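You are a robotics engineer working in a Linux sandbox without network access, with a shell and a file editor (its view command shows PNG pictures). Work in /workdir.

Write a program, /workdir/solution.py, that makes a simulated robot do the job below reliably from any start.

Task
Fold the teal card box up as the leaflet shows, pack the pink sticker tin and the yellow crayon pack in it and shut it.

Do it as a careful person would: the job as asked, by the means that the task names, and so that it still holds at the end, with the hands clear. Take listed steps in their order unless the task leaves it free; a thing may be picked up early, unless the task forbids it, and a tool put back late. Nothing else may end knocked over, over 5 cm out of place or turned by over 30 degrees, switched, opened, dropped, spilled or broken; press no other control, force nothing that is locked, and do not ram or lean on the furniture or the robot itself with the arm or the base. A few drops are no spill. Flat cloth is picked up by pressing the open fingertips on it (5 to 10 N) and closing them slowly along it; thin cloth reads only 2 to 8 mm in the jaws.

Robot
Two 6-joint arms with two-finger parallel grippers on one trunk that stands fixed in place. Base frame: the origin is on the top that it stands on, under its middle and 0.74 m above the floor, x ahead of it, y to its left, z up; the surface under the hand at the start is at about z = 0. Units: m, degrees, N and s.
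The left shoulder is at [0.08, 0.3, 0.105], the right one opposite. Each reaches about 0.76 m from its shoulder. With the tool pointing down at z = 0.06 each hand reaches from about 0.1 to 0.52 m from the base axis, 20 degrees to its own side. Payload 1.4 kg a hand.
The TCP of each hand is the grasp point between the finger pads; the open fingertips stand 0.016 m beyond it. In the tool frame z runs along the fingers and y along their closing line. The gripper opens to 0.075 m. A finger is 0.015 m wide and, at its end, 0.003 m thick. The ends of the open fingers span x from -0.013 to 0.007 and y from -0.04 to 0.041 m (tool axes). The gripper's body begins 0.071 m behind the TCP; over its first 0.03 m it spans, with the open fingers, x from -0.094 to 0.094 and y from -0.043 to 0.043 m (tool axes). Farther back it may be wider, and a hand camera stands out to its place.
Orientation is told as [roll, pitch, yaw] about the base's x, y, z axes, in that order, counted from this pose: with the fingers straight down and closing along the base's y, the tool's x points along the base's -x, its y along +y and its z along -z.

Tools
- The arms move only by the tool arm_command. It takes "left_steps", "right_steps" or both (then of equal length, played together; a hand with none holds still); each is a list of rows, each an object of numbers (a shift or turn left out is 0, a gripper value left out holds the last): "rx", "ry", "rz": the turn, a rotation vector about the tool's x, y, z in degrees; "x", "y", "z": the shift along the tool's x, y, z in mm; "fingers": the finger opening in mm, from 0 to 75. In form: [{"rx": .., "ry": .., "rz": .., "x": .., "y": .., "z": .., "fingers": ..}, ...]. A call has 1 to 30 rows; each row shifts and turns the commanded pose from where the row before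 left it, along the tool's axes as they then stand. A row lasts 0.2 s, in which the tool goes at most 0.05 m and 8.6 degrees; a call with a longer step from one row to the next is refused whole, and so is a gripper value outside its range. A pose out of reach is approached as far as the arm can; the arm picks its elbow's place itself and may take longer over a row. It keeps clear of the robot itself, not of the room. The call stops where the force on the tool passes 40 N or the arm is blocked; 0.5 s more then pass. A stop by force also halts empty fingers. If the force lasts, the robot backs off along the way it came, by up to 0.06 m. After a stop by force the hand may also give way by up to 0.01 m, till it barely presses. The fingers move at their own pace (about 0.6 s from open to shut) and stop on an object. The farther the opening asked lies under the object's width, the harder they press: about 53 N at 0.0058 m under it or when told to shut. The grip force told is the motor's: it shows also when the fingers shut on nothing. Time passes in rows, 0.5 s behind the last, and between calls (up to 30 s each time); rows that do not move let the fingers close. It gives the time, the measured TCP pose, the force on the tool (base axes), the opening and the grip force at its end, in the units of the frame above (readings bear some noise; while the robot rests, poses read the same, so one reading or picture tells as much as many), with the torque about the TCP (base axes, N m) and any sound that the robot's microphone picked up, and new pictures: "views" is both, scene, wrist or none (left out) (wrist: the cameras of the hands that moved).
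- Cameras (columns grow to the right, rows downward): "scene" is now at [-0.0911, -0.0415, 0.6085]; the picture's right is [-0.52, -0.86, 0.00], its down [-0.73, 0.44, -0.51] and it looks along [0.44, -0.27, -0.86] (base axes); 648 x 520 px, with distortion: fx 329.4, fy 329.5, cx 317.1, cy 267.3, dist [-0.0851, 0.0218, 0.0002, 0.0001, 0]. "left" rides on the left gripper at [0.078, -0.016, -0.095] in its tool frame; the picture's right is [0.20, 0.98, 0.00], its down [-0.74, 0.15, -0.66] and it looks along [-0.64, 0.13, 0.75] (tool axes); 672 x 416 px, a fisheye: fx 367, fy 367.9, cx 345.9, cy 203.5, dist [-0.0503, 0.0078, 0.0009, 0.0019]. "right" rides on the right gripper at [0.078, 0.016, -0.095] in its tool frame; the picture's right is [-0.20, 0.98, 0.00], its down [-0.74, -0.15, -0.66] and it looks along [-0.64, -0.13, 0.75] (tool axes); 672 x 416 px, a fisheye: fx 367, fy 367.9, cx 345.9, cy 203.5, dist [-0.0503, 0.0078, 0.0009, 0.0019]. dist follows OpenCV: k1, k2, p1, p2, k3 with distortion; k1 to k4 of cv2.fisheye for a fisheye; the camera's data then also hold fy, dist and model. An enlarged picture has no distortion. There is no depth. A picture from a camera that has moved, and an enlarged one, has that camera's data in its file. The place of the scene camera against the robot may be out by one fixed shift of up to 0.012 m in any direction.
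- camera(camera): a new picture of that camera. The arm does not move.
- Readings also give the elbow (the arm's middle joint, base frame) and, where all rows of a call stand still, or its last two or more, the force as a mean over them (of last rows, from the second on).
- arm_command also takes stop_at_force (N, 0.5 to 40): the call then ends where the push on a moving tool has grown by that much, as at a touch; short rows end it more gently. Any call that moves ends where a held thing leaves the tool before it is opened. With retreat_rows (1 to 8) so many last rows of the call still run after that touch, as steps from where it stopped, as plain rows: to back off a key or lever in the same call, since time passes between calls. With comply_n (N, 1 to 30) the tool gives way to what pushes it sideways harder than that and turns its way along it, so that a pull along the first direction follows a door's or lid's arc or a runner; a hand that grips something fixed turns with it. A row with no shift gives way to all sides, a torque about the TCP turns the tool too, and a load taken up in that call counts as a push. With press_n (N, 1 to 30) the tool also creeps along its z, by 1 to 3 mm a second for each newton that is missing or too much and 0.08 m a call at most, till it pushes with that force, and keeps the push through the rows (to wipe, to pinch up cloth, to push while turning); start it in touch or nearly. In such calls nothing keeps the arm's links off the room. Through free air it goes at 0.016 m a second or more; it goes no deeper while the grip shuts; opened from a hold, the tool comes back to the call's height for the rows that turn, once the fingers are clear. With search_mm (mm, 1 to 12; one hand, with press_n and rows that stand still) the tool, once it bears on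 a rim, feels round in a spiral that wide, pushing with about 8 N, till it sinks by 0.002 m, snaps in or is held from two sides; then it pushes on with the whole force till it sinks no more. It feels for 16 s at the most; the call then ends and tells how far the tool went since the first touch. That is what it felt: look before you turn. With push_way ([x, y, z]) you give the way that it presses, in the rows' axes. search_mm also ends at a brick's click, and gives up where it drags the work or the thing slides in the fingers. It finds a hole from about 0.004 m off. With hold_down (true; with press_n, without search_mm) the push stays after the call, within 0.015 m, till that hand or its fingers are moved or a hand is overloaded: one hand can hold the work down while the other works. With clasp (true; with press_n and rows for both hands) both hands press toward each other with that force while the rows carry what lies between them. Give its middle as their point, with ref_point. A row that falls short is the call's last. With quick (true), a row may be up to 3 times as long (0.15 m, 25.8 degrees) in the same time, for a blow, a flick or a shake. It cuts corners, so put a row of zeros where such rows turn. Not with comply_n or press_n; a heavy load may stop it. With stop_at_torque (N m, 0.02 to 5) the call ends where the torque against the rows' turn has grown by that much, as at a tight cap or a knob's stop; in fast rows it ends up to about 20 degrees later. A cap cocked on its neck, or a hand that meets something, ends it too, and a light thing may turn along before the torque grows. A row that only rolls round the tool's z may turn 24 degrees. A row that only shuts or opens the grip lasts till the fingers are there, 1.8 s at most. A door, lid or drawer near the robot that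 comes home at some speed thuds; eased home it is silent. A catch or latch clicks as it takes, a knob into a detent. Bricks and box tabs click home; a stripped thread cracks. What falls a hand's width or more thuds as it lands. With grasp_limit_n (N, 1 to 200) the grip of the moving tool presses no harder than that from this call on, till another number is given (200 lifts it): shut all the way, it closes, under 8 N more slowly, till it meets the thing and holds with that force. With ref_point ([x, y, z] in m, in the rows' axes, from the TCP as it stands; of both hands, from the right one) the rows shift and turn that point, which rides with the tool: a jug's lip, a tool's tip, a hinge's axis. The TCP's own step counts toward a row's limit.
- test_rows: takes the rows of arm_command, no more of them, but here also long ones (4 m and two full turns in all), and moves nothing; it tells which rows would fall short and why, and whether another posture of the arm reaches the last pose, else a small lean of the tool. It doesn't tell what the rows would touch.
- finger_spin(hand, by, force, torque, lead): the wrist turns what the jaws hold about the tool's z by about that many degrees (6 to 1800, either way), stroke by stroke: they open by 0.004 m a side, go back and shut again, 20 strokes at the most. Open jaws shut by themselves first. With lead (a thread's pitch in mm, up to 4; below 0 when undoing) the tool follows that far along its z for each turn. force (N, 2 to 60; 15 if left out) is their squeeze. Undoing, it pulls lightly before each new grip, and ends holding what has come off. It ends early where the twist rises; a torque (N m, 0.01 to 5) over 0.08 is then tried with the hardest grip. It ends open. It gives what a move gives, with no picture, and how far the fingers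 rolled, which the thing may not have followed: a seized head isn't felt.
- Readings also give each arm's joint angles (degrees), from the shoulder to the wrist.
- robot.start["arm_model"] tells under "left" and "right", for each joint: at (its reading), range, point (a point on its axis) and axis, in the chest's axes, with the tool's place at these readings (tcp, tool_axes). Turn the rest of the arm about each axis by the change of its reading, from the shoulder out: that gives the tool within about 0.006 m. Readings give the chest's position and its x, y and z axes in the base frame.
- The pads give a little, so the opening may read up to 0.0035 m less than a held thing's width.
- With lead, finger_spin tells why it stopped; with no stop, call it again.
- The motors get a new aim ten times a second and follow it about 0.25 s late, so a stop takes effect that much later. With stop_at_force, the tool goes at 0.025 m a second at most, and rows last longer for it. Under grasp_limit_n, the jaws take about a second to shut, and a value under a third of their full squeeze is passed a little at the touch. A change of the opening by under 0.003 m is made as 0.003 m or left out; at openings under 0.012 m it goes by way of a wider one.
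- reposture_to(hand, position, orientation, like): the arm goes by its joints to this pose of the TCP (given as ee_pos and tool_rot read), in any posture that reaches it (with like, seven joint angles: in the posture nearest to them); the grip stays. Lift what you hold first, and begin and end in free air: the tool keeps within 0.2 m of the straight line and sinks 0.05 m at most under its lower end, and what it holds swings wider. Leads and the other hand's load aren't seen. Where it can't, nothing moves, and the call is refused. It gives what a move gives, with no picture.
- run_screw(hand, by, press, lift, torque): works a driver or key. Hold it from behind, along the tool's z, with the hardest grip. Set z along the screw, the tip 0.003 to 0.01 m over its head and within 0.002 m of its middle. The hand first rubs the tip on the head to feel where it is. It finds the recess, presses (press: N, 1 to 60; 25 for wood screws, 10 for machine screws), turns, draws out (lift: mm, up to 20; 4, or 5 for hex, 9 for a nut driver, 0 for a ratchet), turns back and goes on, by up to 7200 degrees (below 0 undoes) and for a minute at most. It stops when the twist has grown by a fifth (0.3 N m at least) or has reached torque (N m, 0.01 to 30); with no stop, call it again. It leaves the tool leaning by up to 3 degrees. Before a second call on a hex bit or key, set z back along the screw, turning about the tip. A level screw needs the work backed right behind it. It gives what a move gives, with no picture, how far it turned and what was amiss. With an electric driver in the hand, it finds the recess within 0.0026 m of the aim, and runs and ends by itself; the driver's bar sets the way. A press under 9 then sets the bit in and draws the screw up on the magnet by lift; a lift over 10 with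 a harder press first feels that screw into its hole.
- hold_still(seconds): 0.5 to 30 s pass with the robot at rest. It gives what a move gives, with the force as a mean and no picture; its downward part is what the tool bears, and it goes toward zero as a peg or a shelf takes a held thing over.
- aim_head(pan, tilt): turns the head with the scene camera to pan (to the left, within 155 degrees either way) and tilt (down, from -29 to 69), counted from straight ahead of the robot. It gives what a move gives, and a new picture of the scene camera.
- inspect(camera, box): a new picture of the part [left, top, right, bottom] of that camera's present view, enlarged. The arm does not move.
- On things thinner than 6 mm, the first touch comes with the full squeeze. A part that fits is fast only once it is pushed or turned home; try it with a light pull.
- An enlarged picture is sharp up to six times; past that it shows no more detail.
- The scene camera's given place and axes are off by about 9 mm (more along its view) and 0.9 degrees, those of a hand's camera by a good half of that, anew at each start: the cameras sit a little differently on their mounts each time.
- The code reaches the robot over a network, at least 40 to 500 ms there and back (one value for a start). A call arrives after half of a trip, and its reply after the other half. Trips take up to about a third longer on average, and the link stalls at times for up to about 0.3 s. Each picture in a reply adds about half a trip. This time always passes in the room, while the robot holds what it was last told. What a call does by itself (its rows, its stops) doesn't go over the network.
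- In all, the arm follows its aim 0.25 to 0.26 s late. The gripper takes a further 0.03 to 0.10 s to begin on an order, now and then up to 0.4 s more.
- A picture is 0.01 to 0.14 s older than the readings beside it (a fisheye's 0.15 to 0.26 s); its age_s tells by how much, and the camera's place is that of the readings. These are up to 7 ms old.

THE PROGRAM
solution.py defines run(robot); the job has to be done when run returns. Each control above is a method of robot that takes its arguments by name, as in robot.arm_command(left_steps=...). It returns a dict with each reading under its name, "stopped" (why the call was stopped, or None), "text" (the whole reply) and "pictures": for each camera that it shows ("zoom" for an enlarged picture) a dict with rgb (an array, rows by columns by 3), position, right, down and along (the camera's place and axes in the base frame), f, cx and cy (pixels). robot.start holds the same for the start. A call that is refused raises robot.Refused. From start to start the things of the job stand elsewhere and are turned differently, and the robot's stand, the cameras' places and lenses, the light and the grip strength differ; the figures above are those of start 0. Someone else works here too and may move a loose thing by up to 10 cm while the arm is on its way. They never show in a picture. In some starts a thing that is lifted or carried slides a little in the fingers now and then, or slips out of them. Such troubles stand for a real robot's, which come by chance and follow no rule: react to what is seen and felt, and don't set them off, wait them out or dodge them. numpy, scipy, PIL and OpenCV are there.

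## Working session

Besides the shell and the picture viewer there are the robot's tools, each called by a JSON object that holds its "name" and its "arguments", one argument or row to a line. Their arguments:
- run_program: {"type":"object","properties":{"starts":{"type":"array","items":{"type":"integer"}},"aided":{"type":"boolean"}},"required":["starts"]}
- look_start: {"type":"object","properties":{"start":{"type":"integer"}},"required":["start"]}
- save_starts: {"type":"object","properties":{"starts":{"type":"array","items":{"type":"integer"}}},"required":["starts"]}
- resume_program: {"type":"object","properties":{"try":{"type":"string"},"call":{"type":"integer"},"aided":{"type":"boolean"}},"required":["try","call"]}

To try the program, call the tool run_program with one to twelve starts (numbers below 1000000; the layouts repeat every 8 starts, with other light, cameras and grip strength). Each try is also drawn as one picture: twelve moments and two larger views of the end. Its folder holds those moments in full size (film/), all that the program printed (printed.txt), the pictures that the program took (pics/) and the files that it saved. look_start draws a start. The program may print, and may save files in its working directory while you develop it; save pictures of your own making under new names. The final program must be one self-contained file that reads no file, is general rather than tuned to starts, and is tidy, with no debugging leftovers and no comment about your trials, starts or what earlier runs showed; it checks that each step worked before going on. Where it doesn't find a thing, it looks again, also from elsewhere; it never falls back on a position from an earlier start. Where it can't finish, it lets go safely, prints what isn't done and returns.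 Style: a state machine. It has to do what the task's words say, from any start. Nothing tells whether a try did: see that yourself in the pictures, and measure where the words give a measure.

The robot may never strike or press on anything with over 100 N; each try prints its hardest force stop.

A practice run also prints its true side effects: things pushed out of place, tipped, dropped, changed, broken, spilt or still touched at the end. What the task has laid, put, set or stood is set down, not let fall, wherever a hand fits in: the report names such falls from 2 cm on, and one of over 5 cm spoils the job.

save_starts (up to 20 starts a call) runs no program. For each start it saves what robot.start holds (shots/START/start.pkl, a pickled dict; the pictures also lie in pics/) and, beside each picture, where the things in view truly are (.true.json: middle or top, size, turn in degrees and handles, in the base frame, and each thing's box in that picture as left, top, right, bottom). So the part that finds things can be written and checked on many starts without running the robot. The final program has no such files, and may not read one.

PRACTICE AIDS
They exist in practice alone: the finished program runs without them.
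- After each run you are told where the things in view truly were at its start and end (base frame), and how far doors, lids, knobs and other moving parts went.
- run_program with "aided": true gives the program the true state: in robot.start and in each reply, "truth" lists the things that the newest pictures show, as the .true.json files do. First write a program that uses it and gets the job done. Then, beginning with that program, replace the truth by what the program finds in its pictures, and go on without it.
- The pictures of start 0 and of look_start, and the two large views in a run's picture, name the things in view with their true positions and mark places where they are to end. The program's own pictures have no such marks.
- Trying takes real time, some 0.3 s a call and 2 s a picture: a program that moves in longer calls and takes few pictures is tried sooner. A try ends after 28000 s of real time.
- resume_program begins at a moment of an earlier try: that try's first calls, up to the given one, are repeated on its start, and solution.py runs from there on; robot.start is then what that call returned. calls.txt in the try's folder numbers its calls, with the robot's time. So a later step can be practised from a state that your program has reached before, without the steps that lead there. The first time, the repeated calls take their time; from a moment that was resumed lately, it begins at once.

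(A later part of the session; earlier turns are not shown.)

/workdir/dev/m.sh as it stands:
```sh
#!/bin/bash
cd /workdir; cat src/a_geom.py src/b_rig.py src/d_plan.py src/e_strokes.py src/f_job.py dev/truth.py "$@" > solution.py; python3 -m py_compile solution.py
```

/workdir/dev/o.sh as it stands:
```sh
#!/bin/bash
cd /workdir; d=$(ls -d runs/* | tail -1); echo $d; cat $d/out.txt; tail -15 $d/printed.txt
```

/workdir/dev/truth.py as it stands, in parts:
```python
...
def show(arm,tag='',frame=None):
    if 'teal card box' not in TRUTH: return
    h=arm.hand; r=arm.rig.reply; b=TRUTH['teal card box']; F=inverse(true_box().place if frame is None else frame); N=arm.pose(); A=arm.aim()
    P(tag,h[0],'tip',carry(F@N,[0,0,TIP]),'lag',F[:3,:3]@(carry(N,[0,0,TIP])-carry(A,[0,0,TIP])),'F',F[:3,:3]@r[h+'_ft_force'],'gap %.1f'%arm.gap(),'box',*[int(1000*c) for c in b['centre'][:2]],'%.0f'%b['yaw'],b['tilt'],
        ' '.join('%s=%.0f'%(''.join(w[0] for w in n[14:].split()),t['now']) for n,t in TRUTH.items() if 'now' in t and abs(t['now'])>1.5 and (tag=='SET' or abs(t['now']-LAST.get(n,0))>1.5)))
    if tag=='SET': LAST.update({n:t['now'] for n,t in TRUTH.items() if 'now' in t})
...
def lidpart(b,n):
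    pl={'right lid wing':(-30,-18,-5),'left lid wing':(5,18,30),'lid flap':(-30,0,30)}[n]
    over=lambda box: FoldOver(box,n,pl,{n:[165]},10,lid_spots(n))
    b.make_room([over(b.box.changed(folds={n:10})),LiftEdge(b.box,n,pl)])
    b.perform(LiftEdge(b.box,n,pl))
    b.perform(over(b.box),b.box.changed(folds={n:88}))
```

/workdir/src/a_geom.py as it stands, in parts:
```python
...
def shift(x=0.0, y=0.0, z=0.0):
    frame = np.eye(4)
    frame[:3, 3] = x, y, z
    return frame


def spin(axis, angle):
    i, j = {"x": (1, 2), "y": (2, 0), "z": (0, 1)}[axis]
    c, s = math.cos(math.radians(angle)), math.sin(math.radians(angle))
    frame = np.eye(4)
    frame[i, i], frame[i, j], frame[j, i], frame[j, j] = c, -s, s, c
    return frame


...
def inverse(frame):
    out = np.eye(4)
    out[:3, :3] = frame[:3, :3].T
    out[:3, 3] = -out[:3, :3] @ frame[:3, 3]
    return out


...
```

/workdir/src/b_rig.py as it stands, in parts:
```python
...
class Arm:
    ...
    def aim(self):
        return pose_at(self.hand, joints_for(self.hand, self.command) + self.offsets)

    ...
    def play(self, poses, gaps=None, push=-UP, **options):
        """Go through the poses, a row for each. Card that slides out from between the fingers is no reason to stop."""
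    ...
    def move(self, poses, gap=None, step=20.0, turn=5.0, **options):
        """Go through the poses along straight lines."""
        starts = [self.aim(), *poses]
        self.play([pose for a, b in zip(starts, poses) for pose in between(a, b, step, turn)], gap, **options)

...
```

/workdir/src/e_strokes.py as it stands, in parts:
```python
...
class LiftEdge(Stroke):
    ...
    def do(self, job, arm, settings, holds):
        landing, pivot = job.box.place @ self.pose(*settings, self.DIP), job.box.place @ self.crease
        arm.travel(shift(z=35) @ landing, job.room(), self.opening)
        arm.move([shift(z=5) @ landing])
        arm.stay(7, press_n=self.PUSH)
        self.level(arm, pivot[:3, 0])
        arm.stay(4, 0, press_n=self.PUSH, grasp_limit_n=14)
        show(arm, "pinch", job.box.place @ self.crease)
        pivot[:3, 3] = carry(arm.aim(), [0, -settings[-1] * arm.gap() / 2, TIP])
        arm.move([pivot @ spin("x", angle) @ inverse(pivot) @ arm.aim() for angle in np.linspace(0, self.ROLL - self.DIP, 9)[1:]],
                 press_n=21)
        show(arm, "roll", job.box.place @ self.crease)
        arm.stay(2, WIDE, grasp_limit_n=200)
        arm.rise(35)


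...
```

{"name": "resume_program", "arguments": {
  "try": "031_start6",
  "call": 292,
  "aided": true
}}

```text
start 6: the program ran to its end; ended at 704 s after 42 calls; force stops 1, the hardest at 44 N; side effects: mail box lid is still touched; mail box right dust is still touched; picture: runs/044_start6/film.png
truly, at the start (base frame, m): teal card box middle [0.214, -0.122, 0.002], turned 1.0 degrees; pink sticker tin middle [0.169, -0.439, 0.009], turned 30.0 degrees; teal card box inside top [0.214, -0.12, 0.003], turned 1.0 degrees; yellow crayon pack middle [0.328, -0.404, 0.008], turned 32.0 degrees; teal card box right lid wing middle [0.321, 0.099, 0.002], turned to 0.0 degrees (shut 90.0, open 0.0); teal card box lid flap middle [0.211, 0.196, 0.002], turned to 0.0 degrees (shut 90.0, open 0.0); teal card box lid middle [0.212, 0.095, 0.002], turned to 0.0 degrees (shut 90.0, open 0.0); teal card box right back ear middle [0.334, -0.013, 0.002], turned to 0.0 degrees (shut 90.0, open 0.0); card box leaflet middle [0.515, -0.027, 0.133], turned -98.0 degrees; teal card box left lid wing middle [0.102, 0.097, 0.002], turned to 0.0 degrees (shut 90.0, open 0.0); teal card box back wall middle [0.213, -0.011, 0.002], turned to -0.0 degrees (shut 90.0, open 0.0); teal card box inner wall middle [0.216, -0.297, 0.002], turned to -0.0 degrees (shut 90.0, open 0.0); teal card box wall top middle [0.216, -0.265, 0.002], turned to -0.0 degrees (shut 90.0, open 0.0); teal card box left front ear middle [0.095, -0.231, 0.002], turned to -0.0 degrees (shut 90.0, open 0.0); teal card box right side middle [0.335, -0.12, 0.002], turned to -0.0 degrees (shut 90.0, open 0.0); teal card box front wall middle [0.215, -0.232, 0.002], turned to -0.0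 degrees (shut 90.0, open 0.0)
truly, at the end (base frame, m): teal card box middle [0.275, 0.041, 0.002], turned 21.0 degrees; pink sticker tin middle [0.169, -0.439, 0.009], turned 30.0 degrees; teal card box inside top [0.275, 0.043, 0.003], turned 21.0 degrees; yellow crayon pack middle [0.328, -0.404, 0.008], turned 32.0 degrees; teal card box right lid wing middle [0.298, 0.285, 0.008], turned to 17.0 degrees (shut 90.0, open 0.0); teal card box lid middle [0.198, 0.243, 0.001], turned to 0.1 degrees (shut 90.0, open 0.0); teal card box lid flap middle [0.162, 0.337, 0.002], turned to 0.3 degrees (shut 90.0, open 0.0); teal card box right back ear middle [0.305, 0.139, 0.031], turned to 84.0 degrees (shut 90.0, open 0.0); teal card box back wall middle [0.236, 0.144, 0.002], turned to -0.1 degrees (shut 90.0, open 0.0); teal card box left lid wing middle [0.094, 0.207, 0.002], turned to 0.2 degrees (shut 90.0, open 0.0); teal card box left back ear middle [0.187, 0.096, 0.031], turned to 81.5 degrees (shut 90.0, open 0.0); teal card box right side middle [0.361, 0.074, 0.031], turned to 89.1 degrees (shut 90.0, open 0.0); teal card box left side middle [0.189, 0.008, 0.031], turned to 89.2 degrees (shut 90.0, open 0.0); teal card box inner wall middle [0.302, -0.029, 0.031], turned to 91.2 degrees (shut 90.0, open 0.0); teal card box wall top middle [0.303, -0.032, 0.06], turned to 88.1 degrees (shut 90.0, open 0.0); teal card box front wall middle [0.304, -0.035, 0.031], turned to 89.5 degrees (shut 90.0, open 0.0)
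truly, parts that move: teal card box right lid wing turns from 90 (shut) to 0 (open) degrees: 0 at the start, 0 to 17 on the way, 17 at the end; teal card box lid flap turns from 90 (shut) to 0 (open) degrees: 0 at the start, 0 to 0.3 on the way, 0.3 at the end; teal card box lid turns from 90 (shut) to 0 (open) degrees: 0 at the start, -0.1 to 0.3 on the way, 0.1 at the end; teal card box right back ear turns from 90 (shut) to 0 (open) degrees: 0 at the start, 0 to 84 on the way, 84 at the end; teal card box left lid wing turns from 90 (shut) to 0 (open) degrees: 0 at the start, 0 to 0.2 on the way, 0.2 at the end; teal card box back wall turns from 90 (shut) to 0 (open) degrees: -0 at the start, -0.5 to 0.2 on the way, -0.1 at the end; teal card box inner wall turns from 90 (shut) to 0 (open) degrees: -0 at the start, -0 to 121.4 on the way, 91.2 at the end; teal card box wall top turns from 90 (shut) to 0 (open) degrees: -0 at the start, -0 to 88.9 on the way, 88.1 at the end
```

```bash
cd /workdir; dev/o.sh | cut -c1-190 | grep -v '^  *[~^]*$' | head -90
```

```text
runs/044_start6
SET l tip [-80.5 317.4 239.1] lag [0. 0. 0.] F [ 0.3  0.2 -0.8] gap 0.0 box 282 80 -7 0 lbe=82 rbe=84 ls=82 iw=12 rs=78 fw=48
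-- RollInnerWall 11.4 right (-45, -24, 1) [array([90.4, 20. , 33.5]), array([ 75., -76.,  83.])] call 1
hold l tip [82.2 21.  35.9] lag [-2.9  0.1  0.1] F [ 0.3 -0.1 12.9] gap 2.0 box 287 80 -8 0 rs=91 lfe=82 rfe=88
down r tip [-48.  -67.1  35.8] lag [ 1.7  3.2 10.7] F [-2.5 -4.8 22.9] gap 36.4 box 288 80 -8 0 iw=108 wt=21 rs=91 fw=90 lfe=90 rfe=90
squeezed r tip [-47.5 -73.1  36.3] lag [ 2.1  6.4 11.2] F [-3.1 -2.9 23.7] gap 27.2 box 288 80 -8 0 ls=84 iw=111 wt=28 rs=91 fw=89 lfe=90 rfe=90
pressed l tip [ 69.3 -74.9  60.5] lag [-1.   0.5 -0.2] F [-0.3  1.3 21. ] gap 0.0 box 288 80 -8 0 ls=88 iw=120 wt=60 rs=88 fw=90 lfe=90 rfe=90
SOUND heard click, click
pressed l tip [ 68.  -72.   51.6] lag [-2.2  3.4 -0.1] F [-2.   1.1 27.8] gap 0.0 box 288 80 -8 0 ls=89 iw=96 wt=83 rs=89 fw=90 lfe=90 rfe=90
SET r tip [  21.1 -485.3  238. ] lag [ 0.6  0.9 -0.5] F [ 0.3  0.6 -0.7] gap 30.3 box 288 80 -8 0 lbe=82 rbe=84 ls=89 iw=91 wt=88 rs=89 fw=90 lfe=90 rfe=90
MOVE to [268.  40.  22.] 12.895572809000086
-- Carry 20.0 left  [] call 28
gripped l tip [84.5 -0.6 33.3] lag [-0.7  1.3 -0.2] F [-1.9  1.9 -0.3] gap 2.4 box 295 81 -8 0 
SET l tip [101.4 351.4 237. ] lag [ 0.7 -1.2 -1.5] F [-0.3  0.6 -0.5] gap 36.4 box 273 39 21 0 lbe=82 rbe=84 ls=89 iw=91 wt=88 rs=89 fw=90 lfe=90 rfe=90
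-- LiftEdge 20.0 left (-18, 0, 1) [] call 36
lean 1.0 -1.06
pinch l tip [-21.3  17.5  -3.5] lag [-3.2 -6.2  0.4] F [ 3.5 -1.8 27. ] gap 48.3 box 275 41 21 0 
Traceback (most recent call last):
  File "solution.py", line 1035, in run
    try: main(begin(robot))
  File "solution.py", line 1086, in main
    for n in 'right lid wing','left lid wing','lid flap': lidpart(b,n)
  File "solution.py", line 1082, in lidpart
    b.perform(LiftEdge(b.box,n,pl))
  File "solution.py", line 924, in perform
    stroke.do(self, arm, settings, holds)
  File "solution.py", line 690, in do
    arm.move([pivot @ spin("x", angle) @ inverse(pivot) @ arm.aim() for angle in np.linspace(0, self.ROLL - self.DIP, 9)[1:]],
  File "solution.py", line 423, in move
    self.play([pose for a, b in zip(starts, poses) for pose in between(a, b, step, turn)], gap, **options)
  File "solution.py", line 1061, in play
    if not n or len(poses)<=n or 'press_n' in k or SLOW[1]: return _play(s,poses,gaps,**k)
  File "solution.py", line 411, in play
    raise Hitch(f"{self.hand} arm: {trouble}")
<run_path>.Hitch: left arm: stopped in row 6 (left hand): the force on the tool passed its limit at 44 N (the readings are from after the stop); the commanded pose is now the measured one
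```

```bash
cd /workdir; python3 - <<'E'
s=open('src/e_strokes.py').read()
a=s.index('        arm.move([pivot @ spin("x", angle)'); b=s.index('        show(arm, "roll"')
s=s[:a]+'''        arm.play([shift(z=5 * part) @ pivot @ spin("x", part * (self.ROLL - self.DIP)) @ inverse(pivot) @ arm.aim()
                  for part in np.linspace(0, 1, 10)[1:]])
'''+s[b:]
open('src/e_strokes.py','w').write(s)
E
cat > /tmp/x.py <<'E'
def main(b):
    for n in 'right lid wing','left lid wing','lid flap': lidpart(b,n)
E
dev/m.sh /tmp/x.py; sed -n '327,329p' runs/044_start6/calls.txt
```

```text
327 687.4 s arm_command
328 687.5 s camera
329 692.5 s arm_command
```

{"name": "resume_program", "arguments": {
  "try": "044_start6",
  "call": 327,
  "aided": true
}}

```text
start 6: the program ran to its end; ended at 741 s after 24 calls; force stops 0; side effects: mail box lid is still touched; picture: runs/045_start6/film.png
truly, at the start (base frame, m): teal card box middle [0.214, -0.122, 0.002], turned 1.0 degrees; pink sticker tin middle [0.169, -0.439, 0.009], turned 30.0 degrees; teal card box inside top [0.214, -0.12, 0.003], turned 1.0 degrees; yellow crayon pack middle [0.328, -0.404, 0.008], turned 32.0 degrees; teal card box right lid wing middle [0.321, 0.099, 0.002], turned to 0.0 degrees (shut 90.0, open 0.0); teal card box lid flap middle [0.211, 0.196, 0.002], turned to 0.0 degrees (shut 90.0, open 0.0); teal card box lid middle [0.212, 0.095, 0.002], turned to 0.0 degrees (shut 90.0, open 0.0); teal card box right back ear middle [0.334, -0.013, 0.002], turned to 0.0 degrees (shut 90.0, open 0.0); card box leaflet middle [0.515, -0.027, 0.133], turned -98.0 degrees; teal card box left lid wing middle [0.102, 0.097, 0.002], turned to 0.0 degrees (shut 90.0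, open 0.0); teal card box back wall middle [0.213, -0.011, 0.002], turned to -0.0 degrees (shut 90.0, open 0.0); teal card box inner wall middle [0.216, -0.297, 0.002], turned to -0.0 degrees (shut 90.0, open 0.0); teal card box wall top middle [0.216, -0.265, 0.002], turned to -0.0 degrees (shut 90.0, open 0.0); teal card box left front ear middle [0.095, -0.231, 0.002], turned to -0.0 degrees (shut 90.0, open 0.0); teal card box right side middle [0.335, -0.12, 0.002], turned to -0.0 degrees (shut 90.0, open 0.0); teal card box front wall middle [0.215, -0.232, 0.002], turned to -0.0 degrees (shut 90.0, open 0.0)
truly, at the end (base frame, m): teal card box middle [0.269, 0.044, 0.002], turned 21.0 degrees; pink sticker tin middle [0.169, -0.439, 0.009], turned 30.0 degrees; teal card box inside top [0.268, 0.046, 0.003], turned 21.0 degrees; yellow crayon pack middle [0.328, -0.404, 0.008], turned 32.0 degrees; teal card box lid middle [0.192, 0.246, 0.001], turned to 0.1 degrees (shut 90.0, open 0.0); teal card box back wall middle [0.229, 0.148, 0.002], turned to -0.1 degrees (shut 90.0, open 0.0); teal card box right lid wing middle [0.292, 0.288, 0.007], turned to 15.0 degrees (shut 90.0, open 0.0); teal card box left lid wing middle [0.088, 0.211, 0.002], turned to 0.3 degrees (shut 90.0, open 0.0); teal card box left back ear middle [0.181, 0.099, 0.031], turned to 81.5 degrees (shut 90.0, open 0.0); teal card box right back ear middle [0.299, 0.143, 0.031], turned to 84.0 degrees (shut 90.0, open 0.0); teal card box lid flap middle [0.156, 0.341, 0.002], turned to 0.2 degrees (shut 90.0, open 0.0); teal card box left side middle [0.183, 0.012, 0.031], turned to 89.2 degrees (shut 90.0, open 0.0); teal card box right side middle [0.355, 0.077, 0.031], turned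 to 89.1 degrees (shut 90.0, open 0.0); teal card box inner wall middle [0.296, -0.025, 0.031], turned to 91.2 degrees (shut 90.0, open 0.0); teal card box wall top middle [0.297, -0.029, 0.06], turned to 88.1 degrees (shut 90.0, open 0.0); teal card box front wall middle [0.298, -0.032, 0.031], turned to 89.5 degrees (shut 90.0, open 0.0)
truly, parts that move: teal card box right lid wing turns from 90 (shut) to 0 (open) degrees: 0 at the start, 0 to 35.8 on the way, 15 at the end; teal card box lid flap turns from 90 (shut) to 0 (open) degrees: 0 at the start, 0 to 0.2 on the way, 0.2 at the end; teal card box lid turns from 90 (shut) to 0 (open) degrees: 0 at the start, -0.1 to 0.3 on the way, 0.1 at the end; teal card box right back ear turns from 90 (shut) to 0 (open) degrees: 0 at the start, 0 to 84 on the way, 84 at the end; teal card box left lid wing turns from 90 (shut) to 0 (open) degrees: 0 at the start, 0 to 0.3 on the way, 0.3 at the end; teal card box back wall turns from 90 (shut) to 0 (open) degrees: -0 at the start, -0.5 to 0.2 on the way, -0.1 at the end; teal card box inner wall turns from 90 (shut) to 0 (open) degrees: -0 at the start, -0 to 121.4 on the way, 91.2 at the end; teal card box wall top turns from 90 (shut) to 0 (open) degrees: -0 at the start, -0 to 88.9 on the way, 88.1 at the end
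```

```bash
cd /workdir; dev/o.sh | cut -c1-190 | grep -v '^  *[~^]*$' | head -90
```

```text
runs/045_start6
SET l tip [101.3 351.6 237.1] lag [0. 0. 0.] F [-0.1  0.3 -1.7] gap 36.4 box 273 39 21 0 rbe=84 lbe=82 rs=89 lfe=90 wt=88 fw=90 iw=91 ls=89
-- LiftEdge 20.0 left (-18, 0, 1) [] call 1
lean 1.0 -1.08
pinch l tip [-21.   17.9  -3.2] lag [-2.9 -5.8  0.4] F [ 3.5 -1.1 24.7] gap 49.0 box 275 41 21 0 
roll l tip [-21.4  22.9  15.3] lag [-3.3  2.6  0.4] F [ 1.8 -9.  21. ] gap 46.6 box 281 47 20 0 rlw=36
SET l tip [ 91.9 350.  237.6] lag [-0.1  0.5 -0.9] F [ 0.9 -0.5 -0.7] gap 74.5 box 280 45 21 0 rlw=12 rbe=84 lbe=82 rs=89 lfe=90 wt=88 fw=90 iw=91 ls=89
-- FoldOver 15.9 left (-18, -30, 0, -1) [array([-35., 180.,   3.])] call 14
hold r tip [-36.2 180.7   2.9] lag [-1.2  0.8 -0.1] F [-0.7 -3.  18.3] gap 0.0 box 280 45 21 0 
error -1.67108080776946
over l tip [-20.    6.1   4.5] lag [-2.  57.7 -9.2] F [-3.  11.5  1.9] gap 36.7 box 269 44 21 0 rlw=10
press l tip [-20.5   4.   -1.3] lag [-2.4 55.7 -4. ] F [-3.8 10.6 11. ] gap 36.4 box 269 44 21 0 rlw=5
Traceback (most recent call last):
  File "solution.py", line 1035, in run
    try: main(begin(robot))
  File "solution.py", line 1085, in main
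    for n in 'right lid wing','left lid wing','lid flap': lidpart(b,n)
  File "solution.py", line 1083, in lidpart
    b.perform(over(b.box),b.box.changed(folds={n:88}))
  File "solution.py", line 924, in perform
    stroke.do(self, arm, settings, holds)
  File "solution.py", line 743, in do
    arm.rise(35)
  File "solution.py", line 429, in rise
    self.move([shift(z=height) @ self.aim()], gap, step)
  File "solution.py", line 423, in move
    self.play([pose for a, b in zip(starts, poses) for pose in between(a, b, step, turn)], gap, **options)
  File "solution.py", line 1061, in play
    if not n or len(poses)<=n or 'press_n' in k or SLOW[1]: return _play(s,poses,gaps,**k)
  File "solution.py", line 411, in play
    raise Hitch(f"{self.hand} arm: {trouble}")
<run_path>.Hitch: left arm: row 3 (row 3: joint 4 at its end (1 is at the shoulder); short by 0.004 m and 0.0 degrees)
```

```bash
cd /workdir && ls && wc -l src/* dev/* && cat src/a_geom.py
```

```text
__pycache__
dev
pics
runs
shots
solution.py
src
start0
   345 src/a_geom.py
   131 src/b_rig.py
   164 src/d_plan.py
   254 src/e_strokes.py
    91 src/f_job.py
    29 dev/cam.py
    22 dev/e1.py
     6 dev/e10.py
    36 dev/e11.py
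    25 dev/e2.py
    23 dev/e3.py
    20 dev/e4.py
    15 dev/e5.py
    24 dev/e6.py
    25 dev/e7.py
     4 dev/e8.py
    17 dev/e9.py
    37 dev/kin.py
    30 dev/kin2.py
    76 dev/lib0.py
    72 dev/lib1.py
    89 dev/lib2.py
     2 dev/m.sh
     2 dev/mk.sh
    15 dev/mont.py
     2 dev/o.sh
    10 dev/off.py
    70 dev/p1.py
    40 dev/p2.py
     8 dev/t1.py
    20 dev/t2.py
    74 dev/t3.py
    13 dev/t4.py
    98 dev/truth.py
    47 dev/vis0.py
  1936 total
import itertools
import math
import re

import cv2
import numpy as np
from scipy.spatial.transform import Rotation

HANDS = ("left", "right")
OTHER = {"left": "right", "right": "left"}


# ---------------------------------------------------------------- frames (4 x 4, mm, degrees)

def shift(x=0.0, y=0.0, z=0.0):
    frame = np.eye(4)
    frame[:3, 3] = x, y, z
    return frame


def spin(axis, angle):
    i, j = {"x": (1, 2), "y": (2, 0), "z": (0, 1)}[axis]
    c, s = math.cos(math.radians(angle)), math.sin(math.radians(angle))
    frame = np.eye(4)
    frame[i, i], frame[i, j], frame[j, i], frame[j, j] = c, -s, s, c
    return frame


def twist(vector):
    """Frame from a rotation vector and a shift."""
    frame = shift(*vector[3:6])
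    frame[:3, :3] = cv2.Rodrigues(np.radians(vector[:3]))[0]
    return frame


def untwist(frame):
    return np.r_[Rotation.from_matrix(frame[:3, :3]).as_rotvec(degrees=True), frame[:3, 3]]


def inverse(frame):
    out = np.eye(4)
    out[:3, :3] = frame[:3, :3].T
    out[:3, 3] = -out[:3, :3] @ frame[:3, 3]
    return out


def carry(frame, points):
    return np.asarray(points, float) @ frame[:3, :3].T + frame[:3, 3]


def planar(x, y, yaw):
    return shift(x, y) @ spin("z", yaw)


def unplanar(frame):
    return np.array([frame[0, 3], frame[1, 3], math.degrees(math.atan2(frame[1, 0], frame[0, 0]))])


def between(a, b, step, turn):
    """Poses from a (left out) to b, at most step mm and turn degrees apart."""
    change = untwist(inverse(a) @ b)
    count = math.ceil(max(np.linalg.norm(change[3:]) / step, np.linalg.norm(change[:3]) / turn, 0.5) - 1e-6)
    return [a @ twist(change * (i + 1) / count) for i in range(count)]


def unit(vector):
    return vector / (np.linalg.norm(vector, axis=-1, keepdims=True) + 1e-12)


def dot(a, b):
    return (a * b).sum(-1)


def cross(a, b):
    return a[..., [1, 2, 0]] * b[..., [2, 0, 1]] - a[..., [2, 0, 1]] * b[..., [1, 2, 0]]


# ---------------------------------------------------------------- the arms

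FOOT = {"left": np.array([60.0, 300.0, 0.0]), "right": np.array([60.0, -300.0, 0.0])}
SHOULDER_OUT, SHOULDER_UP = 20.0, 105.0
UPPER_ARM, FOREARM, WRIST_LINK, ELBOW_BEND = 264.0, 252.2, 73.9, math.radians(13.76)
WRIST_IN_TOOL = np.array([-44.1, 0.0, -166.5])
JOINT_RANGE = np.array([[-148, 148], [-88, 118], [29, 175], [-88, 88], [-88, 88], [-118, 118]], float)
UP = np.array([0.0, 0.0, 1.0])
DOWN = np.diag([-1.0, 1.0, -1.0, 1.0])
TIP = 16.0
WIDE = 75.0


def arm_plane(azimuth):
    c, s = np.cos(azimuth), np.sin(azimuth)
    return np.stack([c, s, 0 * c], -1), np.stack([-s, c, 0 * c], -1)


def joints_for(hand, pose):
    """Joint angles for one tool pose or a stack of them."""
    x, z = pose[..., :3, 0], pose[..., :3, 2]
    wrist = pose[..., :3, 3] + pose[..., :3, :3] @ WRIST_IN_TOOL - FOOT[hand]
    azimuth = np.arctan2(wrist[..., 1], wrist[..., 0])
    out, side = arm_plane(azimuth)
    pitch = np.arctan2(dot(z, out), z[..., 2]) % (2 * np.pi)
    normal = out * np.cos(pitch)[..., None] - UP * np.sin(pitch)[..., None]
    reach = dot(wrist, out) - SHOULDER_OUT - WRIST_LINK * np.sin(pitch)
    height = wrist[..., 2] - SHOULDER_UP - WRIST_LINK * np.cos(pitch)
    elbow = np.arccos(np.clip((reach ** 2 + height ** 2 - UPPER_ARM ** 2 - FOREARM ** 2) / (2 * UPPER_ARM * FOREARM), -1, 1))
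    shoulder = np.arctan2(reach, height) - np.arctan2(FOREARM * np.sin(elbow), UPPER_ARM + FOREARM * np.cos(elbow))
    return np.degrees(np.stack([azimuth, shoulder, elbow + ELBOW_BEND, pitch - shoulder - elbow - ELBOW_BEND,
                                np.arcsin(np.clip(dot(z, side), -1, 1)),
                                np.arctan2(dot(x, cross(z, normal)), dot(x, normal))], -1))


def chain(hand, joints):
    """Tool pose, and for upper arm, forearm and wrist link the root, the direction and the inward normal."""
    q = np.radians(joints)[..., None]
    out, side = arm_plane(q[..., 0, 0])
    q2, q3, q4, q5, q6 = (q[..., i, :] for i in range(1, 6))
    root, links = FOOT[hand] + out * SHOULDER_OUT + UP * SHOULDER_UP, []
    for length, angle in (UPPER_ARM, q2), (FOREARM, q2 + q3 - ELBOW_BEND), (WRIST_LINK, q2 + q3 + q4):
        along, normal = out * np.sin(angle) + UP * np.cos(angle), out * np.cos(angle) - UP * np.sin(angle)
        links.append(np.stack([root, along, normal], -2))
        root = root + length * along
    z = along * np.cos(q5) + side * np.sin(q5)
    x = normal * np.cos(q6) + cross(z, normal) * np.sin(q6)
    pose = np.zeros(z.shape[:-1] + (4, 4))
    pose[..., :3, :3] = np.stack([x, cross(z, x), z], -1)
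    pose[..., :3, 3] = root - pose[..., :3, :3] @ WRIST_IN_TOOL
    pose[..., 3, 3] = 1.0
    return pose, links


def pose_at(hand, joints):
    return chain(hand, joints)[0]


def joint_room(joints):
    return np.minimum(joints - JOINT_RANGE[:, 0], JOINT_RANGE[:, 1] - joints).min(-1)


# Balls that cover the robot, the radius last: x, y from the pad, z for a finger; x, y, z for the left hand; along and inward for a link.
FINGER_BALLS = np.array([[0, 2, 11, 5], [-2, 3, 2, 7], [-6, 4, -9, 9], [-18, 5, -14, 8], [-6, 8, -27, 12], [-30, 8, -30, 12],
                         [-8, 13, -48, 15], [-35, 13, -50, 15], [-60, 13, -54, 13]], float)
HAND_BALLS = np.array([[x, y, -78, 17] for x in (-80, -44, -8) for y in (-30, 0, 30)]
                      + [[-44, 0, -105, 32], [-44, 0, -135, 32], [15, -5, -95, 12], [48, -10, -100, 12], [85, -17, -104, 22]], float)
LINK_BALLS = [np.array([[0, 0, 42], [55, 0, 42], [110, 0, 38], [165, 0, 38], [215, 0, 40], [264, 0, 48]], float),
              np.array([[40, -45, 40], [95, -40, 36], [150, -30, 34], [200, -18, 34], [252, 0, 38]], float),
              np.array([[37, -25, 36], [74, 0, 36], [74, -45, 34]], float)]
FINGER_COUNT = 2 * len(FINGER_BALLS)
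HAND_COUNT = FINGER_COUNT + len(HAND_BALLS)
BALL_RADII = np.concatenate([FINGER_BALLS[:, 3], FINGER_BALLS[:, 3], HAND_BALLS[:, 3], *(link[:, 2] for link in LINK_BALLS)])


def hand_balls(poses, gap, camera_side):
    finger = FINGER_BALLS[:, :3] + [0, gap / 2, 0]
    local = np.vstack([finger, finger * [1, -1, 1], HAND_BALLS[:, :3] * np.where(HAND_BALLS[:, :1] > 0, [1, camera_side, 1], 1)])
    return local @ poses[..., :3, :3].swapaxes(-1, -2) + poses[..., None, :3, 3]


def balls(hand, joints, gap):
    """Centres of the balls that cover an arm, for a stack of joint angles."""
    pose, links = chain(hand, joints)
    return np.concatenate([hand_balls(pose, gap, 1 if hand == "left" else -1)]
                          + [link[:, :1] + cover[:, :2] @ link[:, 1:] for link, cover in zip(links, LINK_BALLS)], 1)


def fingertip(frame, flip, offset=0.0):
    """Tool pose with the fingers along the frame's -z, closing along its y, their middle offset along y from its origin."""
    return frame @ shift(0, offset, TIP) @ spin("z", 0 if flip > 0 else 180) @ DOWN


# ---------------------------------------------------------------- the box

# Each panel has a frame on its crease: x along the crease, y out over the panel, z off its inner face.
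# name: (parent, crease middle x, y, direction, outline)
def mirrored(half):
    return half + [(-x, y) for x, y in half[::-1]]


def ear(way):
    return [(way * x, y) for x, y in [(-26.2, 0), (-26.2, 60.8), (16.2, 60.8), (26.1, 40.6), (26.1, 0)]]


def wing(way):
    return [(way * x, y) for x, y in [(-70.2, 0), (-68, 9.2), (-61.2, 19.2), (-49.9, 28.9), (-34.2, 38.9), (-14.9, 48.8),
                                      (50.8, 48.8), (70.3, 0)]]


SIDE = mirrored([(79.5, 0), (79.5, 56.7)])
PANELS = {
    "base": (None, 0, 0, 0, mirrored([(91.5, -81.5), (91.5, 81.5)])),
    "right side": ("base", 91.5, 0, -90, SIDE),
    "left side": ("base", -91.5, 0, 90, SIDE),
    "right front ear": ("right side", 78.2, 28.7, -90, ear(-1)),
    "right back ear": ("right side", -78.2, 28.7, 90, ear(1)),
    "left front ear": ("left side", -78.2, 28.7, 90, ear(1)),
    "left back ear": ("left side", 78.2, 28.7, -90, ear(-1)),
    "front wall": ("base", 0, -81.4, 180, mirrored([(92, 0), (92, 58)])),
    "wall top": ("front wall", 0, 58, 0, mirrored([(87.7, 0), (87.7, 6.8)])),
    "inner wall": ("wall top", 0, 6.8, 0, mirrored([(87.5, 0), (85, 57.8), (67.2, 57.8), (65.6, 60.8), (34.2, 60.8), (32.2, 57.8)])),
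    "back wall": ("base", 0, 81.6, 0, mirrored([(90.5, 0), (90.5, 58.2)])),
    "lid": ("back wall", 0, 58.2, 0, mirrored([(87, 0), (87, 153.2)])),
    "right lid wing": ("lid", 87, 77, -90, wing(-1)),
    "left lid wing": ("lid", -87, 77, 90, wing(1)),
    "lid flap": ("lid", 0, 153.2, 0, mirrored([(81.5, 0), (70, 50.7)])),
}
CARD = 3.0
CREASE = {name: shift(x, y) @ spin("z", way) for name, (_, x, y, way, _) in PANELS.items()}
OUTLINE = {name: np.array(panel[4], float) for name, panel in PANELS.items()}
EDGE = {name: outline[:, 1].max() for name, outline in OUTLINE.items()} | {"inner wall": 57.8}


class Box:
    """Where the box lies and how far each crease is folded."""

    def __init__(self, place, folds=None):
        self.place = place
        self.folds = dict.fromkeys(PANELS, 0.0) | (folds or {})

    def changed(self, place=None, folds=None):
        return Box(self.place if place is None else place, self.folds | (folds or {}))

    def frames(self):
        frames = {None: self.place @ shift(z=CARD / 2)}
        for name, panel in PANELS.items():
            frames[name] = frames[panel[0]] @ CREASE[name] @ spin("x", self.folds[name])
        del frames[None]
        return frames

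    def crease(self, name):
        """The panel's frame as it would be with its own crease flat."""
        return self.frames()[name] @ spin("x", -self.folds[name])

    def corners(self):
        return {name: carry(frame, np.c_[OUTLINE[name], np.zeros(len(OUTLINE[name]))]) for name, frame in self.frames().items()}

    def blocks(self, skip=()):
        """The panels that stand up from the table, as (frame, half sizes)."""
        out, corners = [], self.corners()
        for name, frame in self.frames().items():
            if name not in skip and corners[name][:, 2].max() > 6:
                low, high = OUTLINE[name].min(0), OUTLINE[name].max(0)
                out.append((frame @ shift(*(low + high) / 2), np.r_[(high - low) / 2, CARD / 2]))
        return out


# ---------------------------------------------------------------- keeping clear

MAST_ROOM, MAST_LEAN = 42.0, 0.1
FOOT_PLATE = np.array([48.0, 112.0, 48.0])
IS_LINK = np.arange(len(BALL_RADII)) >= HAND_COUNT
GUARDED_RADII = BALL_RADII + np.r_[np.zeros(len(BALL_RADII) - 2), 4, 9]
ARM_ROOM = (GUARDED_RADII[:, None] + GUARDED_RADII + np.where(IS_LINK[:, None] | IS_LINK, 20.0, 6.0)).astype(np.float32)


def arms_apart(mine, theirs):
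    """Least distance between each of a stack of one arm's covers and one cover of the other arm."""
    square = dot(mine, mine)[..., None] + dot(theirs, theirs)[:, None] - 2 * mine @ theirs.transpose(0, 2, 1)
    return (np.sqrt(np.maximum(square, 0)) - ARM_ROOM).min((1, 2, 3))


class Room:
    """What an arm keeps clear of: blocks (frame, half sizes), the table, the robot's body and the other arm."""

    def __init__(self, blocks, offsets, other=None):
        self.blocks, self.offsets, self.other = blocks, offsets, other
        self.frames = np.array([inverse(frame)[:3] for frame, _ in blocks]).reshape(-1, 3, 4)
        self.halves = np.array([half for _, half in blocks]).reshape(-1, 3)

    def including(self, blocks, other=None):
        return Room(self.blocks + blocks, self.offsets, other)

    def distance(self, points):
        if not len(self.frames):
            return np.full(points.shape[:-1], np.inf)
        local = (points @ self.frames[:, :, :3].reshape(-1, 3).T).reshape(*points.shape[:-1], -1, 3) + self.frames[:, :, 3]
        outside = np.abs(local) - self.halves
        return (np.linalg.norm(np.maximum(outside, 0), axis=-1) + np.minimum(outside.max(-1), 0)).min(-1)

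    def covers(self, hand, joints, gap):
        """For each row of joint angles, the arm's balls as they lie and as the robot, which guards itself, reads them."""
        joints = np.atleast_2d(joints)
        return np.stack([balls(hand, joints, gap), balls(hand, joints - self.offsets[hand], gap)], 1)

    def joint_room(self, hand, joints):
        return np.minimum(joint_room(joints) + 1, joint_room(joints - self.offsets[hand]))

    def clearance(self, hand, joints, gap, touching=False):
        """Least distance for each row of joint angles; with touching, the fingers may meet the table."""
        covers = self.covers(hand, joints, gap)
        true, read = covers[:, 0], covers[:, 1]
        height = true[..., 2] + np.where(np.arange(len(BALL_RADII)) < FINGER_COUNT, 100.0 * touching, 0.0)
        mast = np.hypot(read[..., 0] + MAST_LEAN * read[..., 2], read[..., 1]) - MAST_ROOM
        distance = np.minimum(np.minimum(height, mast), self.distance(true))
        grip = read[:, :HAND_COUNT]
        own = np.linalg.norm(grip[:, :, None] - read[:, None, HAND_COUNT:HAND_COUNT + 5], axis=-1).min(-1) - 66
        foot = np.linalg.norm(np.maximum(np.abs(grip - FOOT[hand]) - FOOT_PLATE, 0), axis=-1)
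        distance[:, :HAND_COUNT] = np.minimum(distance[:, :HAND_COUNT], np.minimum(own, foot))
        least = np.minimum((distance - BALL_RADII).min(1), 4 * self.joint_room(hand, joints))
        return least if self.other is None else np.minimum(least, arms_apart(covers, self.other))


def joint_line(a, b, step=2.5):
    return np.linspace(a, b, int(np.abs((b - a) * [1.3, 1.3, 1, 0.7, 0.7, 0.5]).max() / step) + 2)


def find_way(room, hand, start, goal, gap, want=14.0):
    """Joint angles that lead from start to goal clear of the room, or None."""
    ends = np.array([start, goal])
    at_ends = np.minimum(room.clearance(hand, ends, gap) - 1.5, want)

    def free(a, b):
        line = joint_line(a, b)
        away = np.abs(line[:, None] - ends).max(-1)
        return (room.clearance(hand, line, gap) >= np.minimum(want, (at_ends + 0.8 * np.maximum(away - 2, 0)).min(1))).all()

    def shortened(way):
        out, i = [way[0]], 0
        while i < len(way) - 1:
            i = next((j for j in range(len(way) - 1, i + 1, -1) if free(way[i], way[j])), i + 1)
            out.append(way[i])
        return out

    if free(start, goal):
        return [start, goal]
    for rise in (40, 80, 140):
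        lifted = np.clip(joints_for(hand, shift(z=rise) @ pose_at(hand, ends)), JOINT_RANGE[:, 0] + 7, JOINT_RANGE[:, 1] - 7)
        way = [start, *lifted, goal]
        if all(free(a, b) for a, b in zip(way, way[1:])):
            return shortened(way)
    chance = np.random.default_rng(0)
    trees = [[[start]], [[goal]]]
    low = np.maximum(ends.min(0) - [35, 45, 45, 60, 50, 40], JOINT_RANGE[:, 0] + 4)
    high = np.minimum(ends.max(0) + [35, 15, 30, 30, 50, 40], JOINT_RANGE[:, 1] - 4)
    for turn in range(1500):
        mine, theirs = trees[turn % 2], trees[1 - turn % 2]
        target = chance.uniform(low, high)
        branch = min(mine, key=lambda way: np.linalg.norm(way[-1] - target))
        target = branch[-1] + unit(target - branch[-1]) * chance.uniform(8, 45)
        if free(branch[-1], target):
            mine.append(branch + [target])
            nearest = min(theirs, key=lambda way: np.linalg.norm(way[-1] - target))
            if free(target, nearest[-1]):
                way = mine[-1] + nearest[::-1]
                return shortened(way if turn % 2 == 0 else way[::-1])
    return None
```

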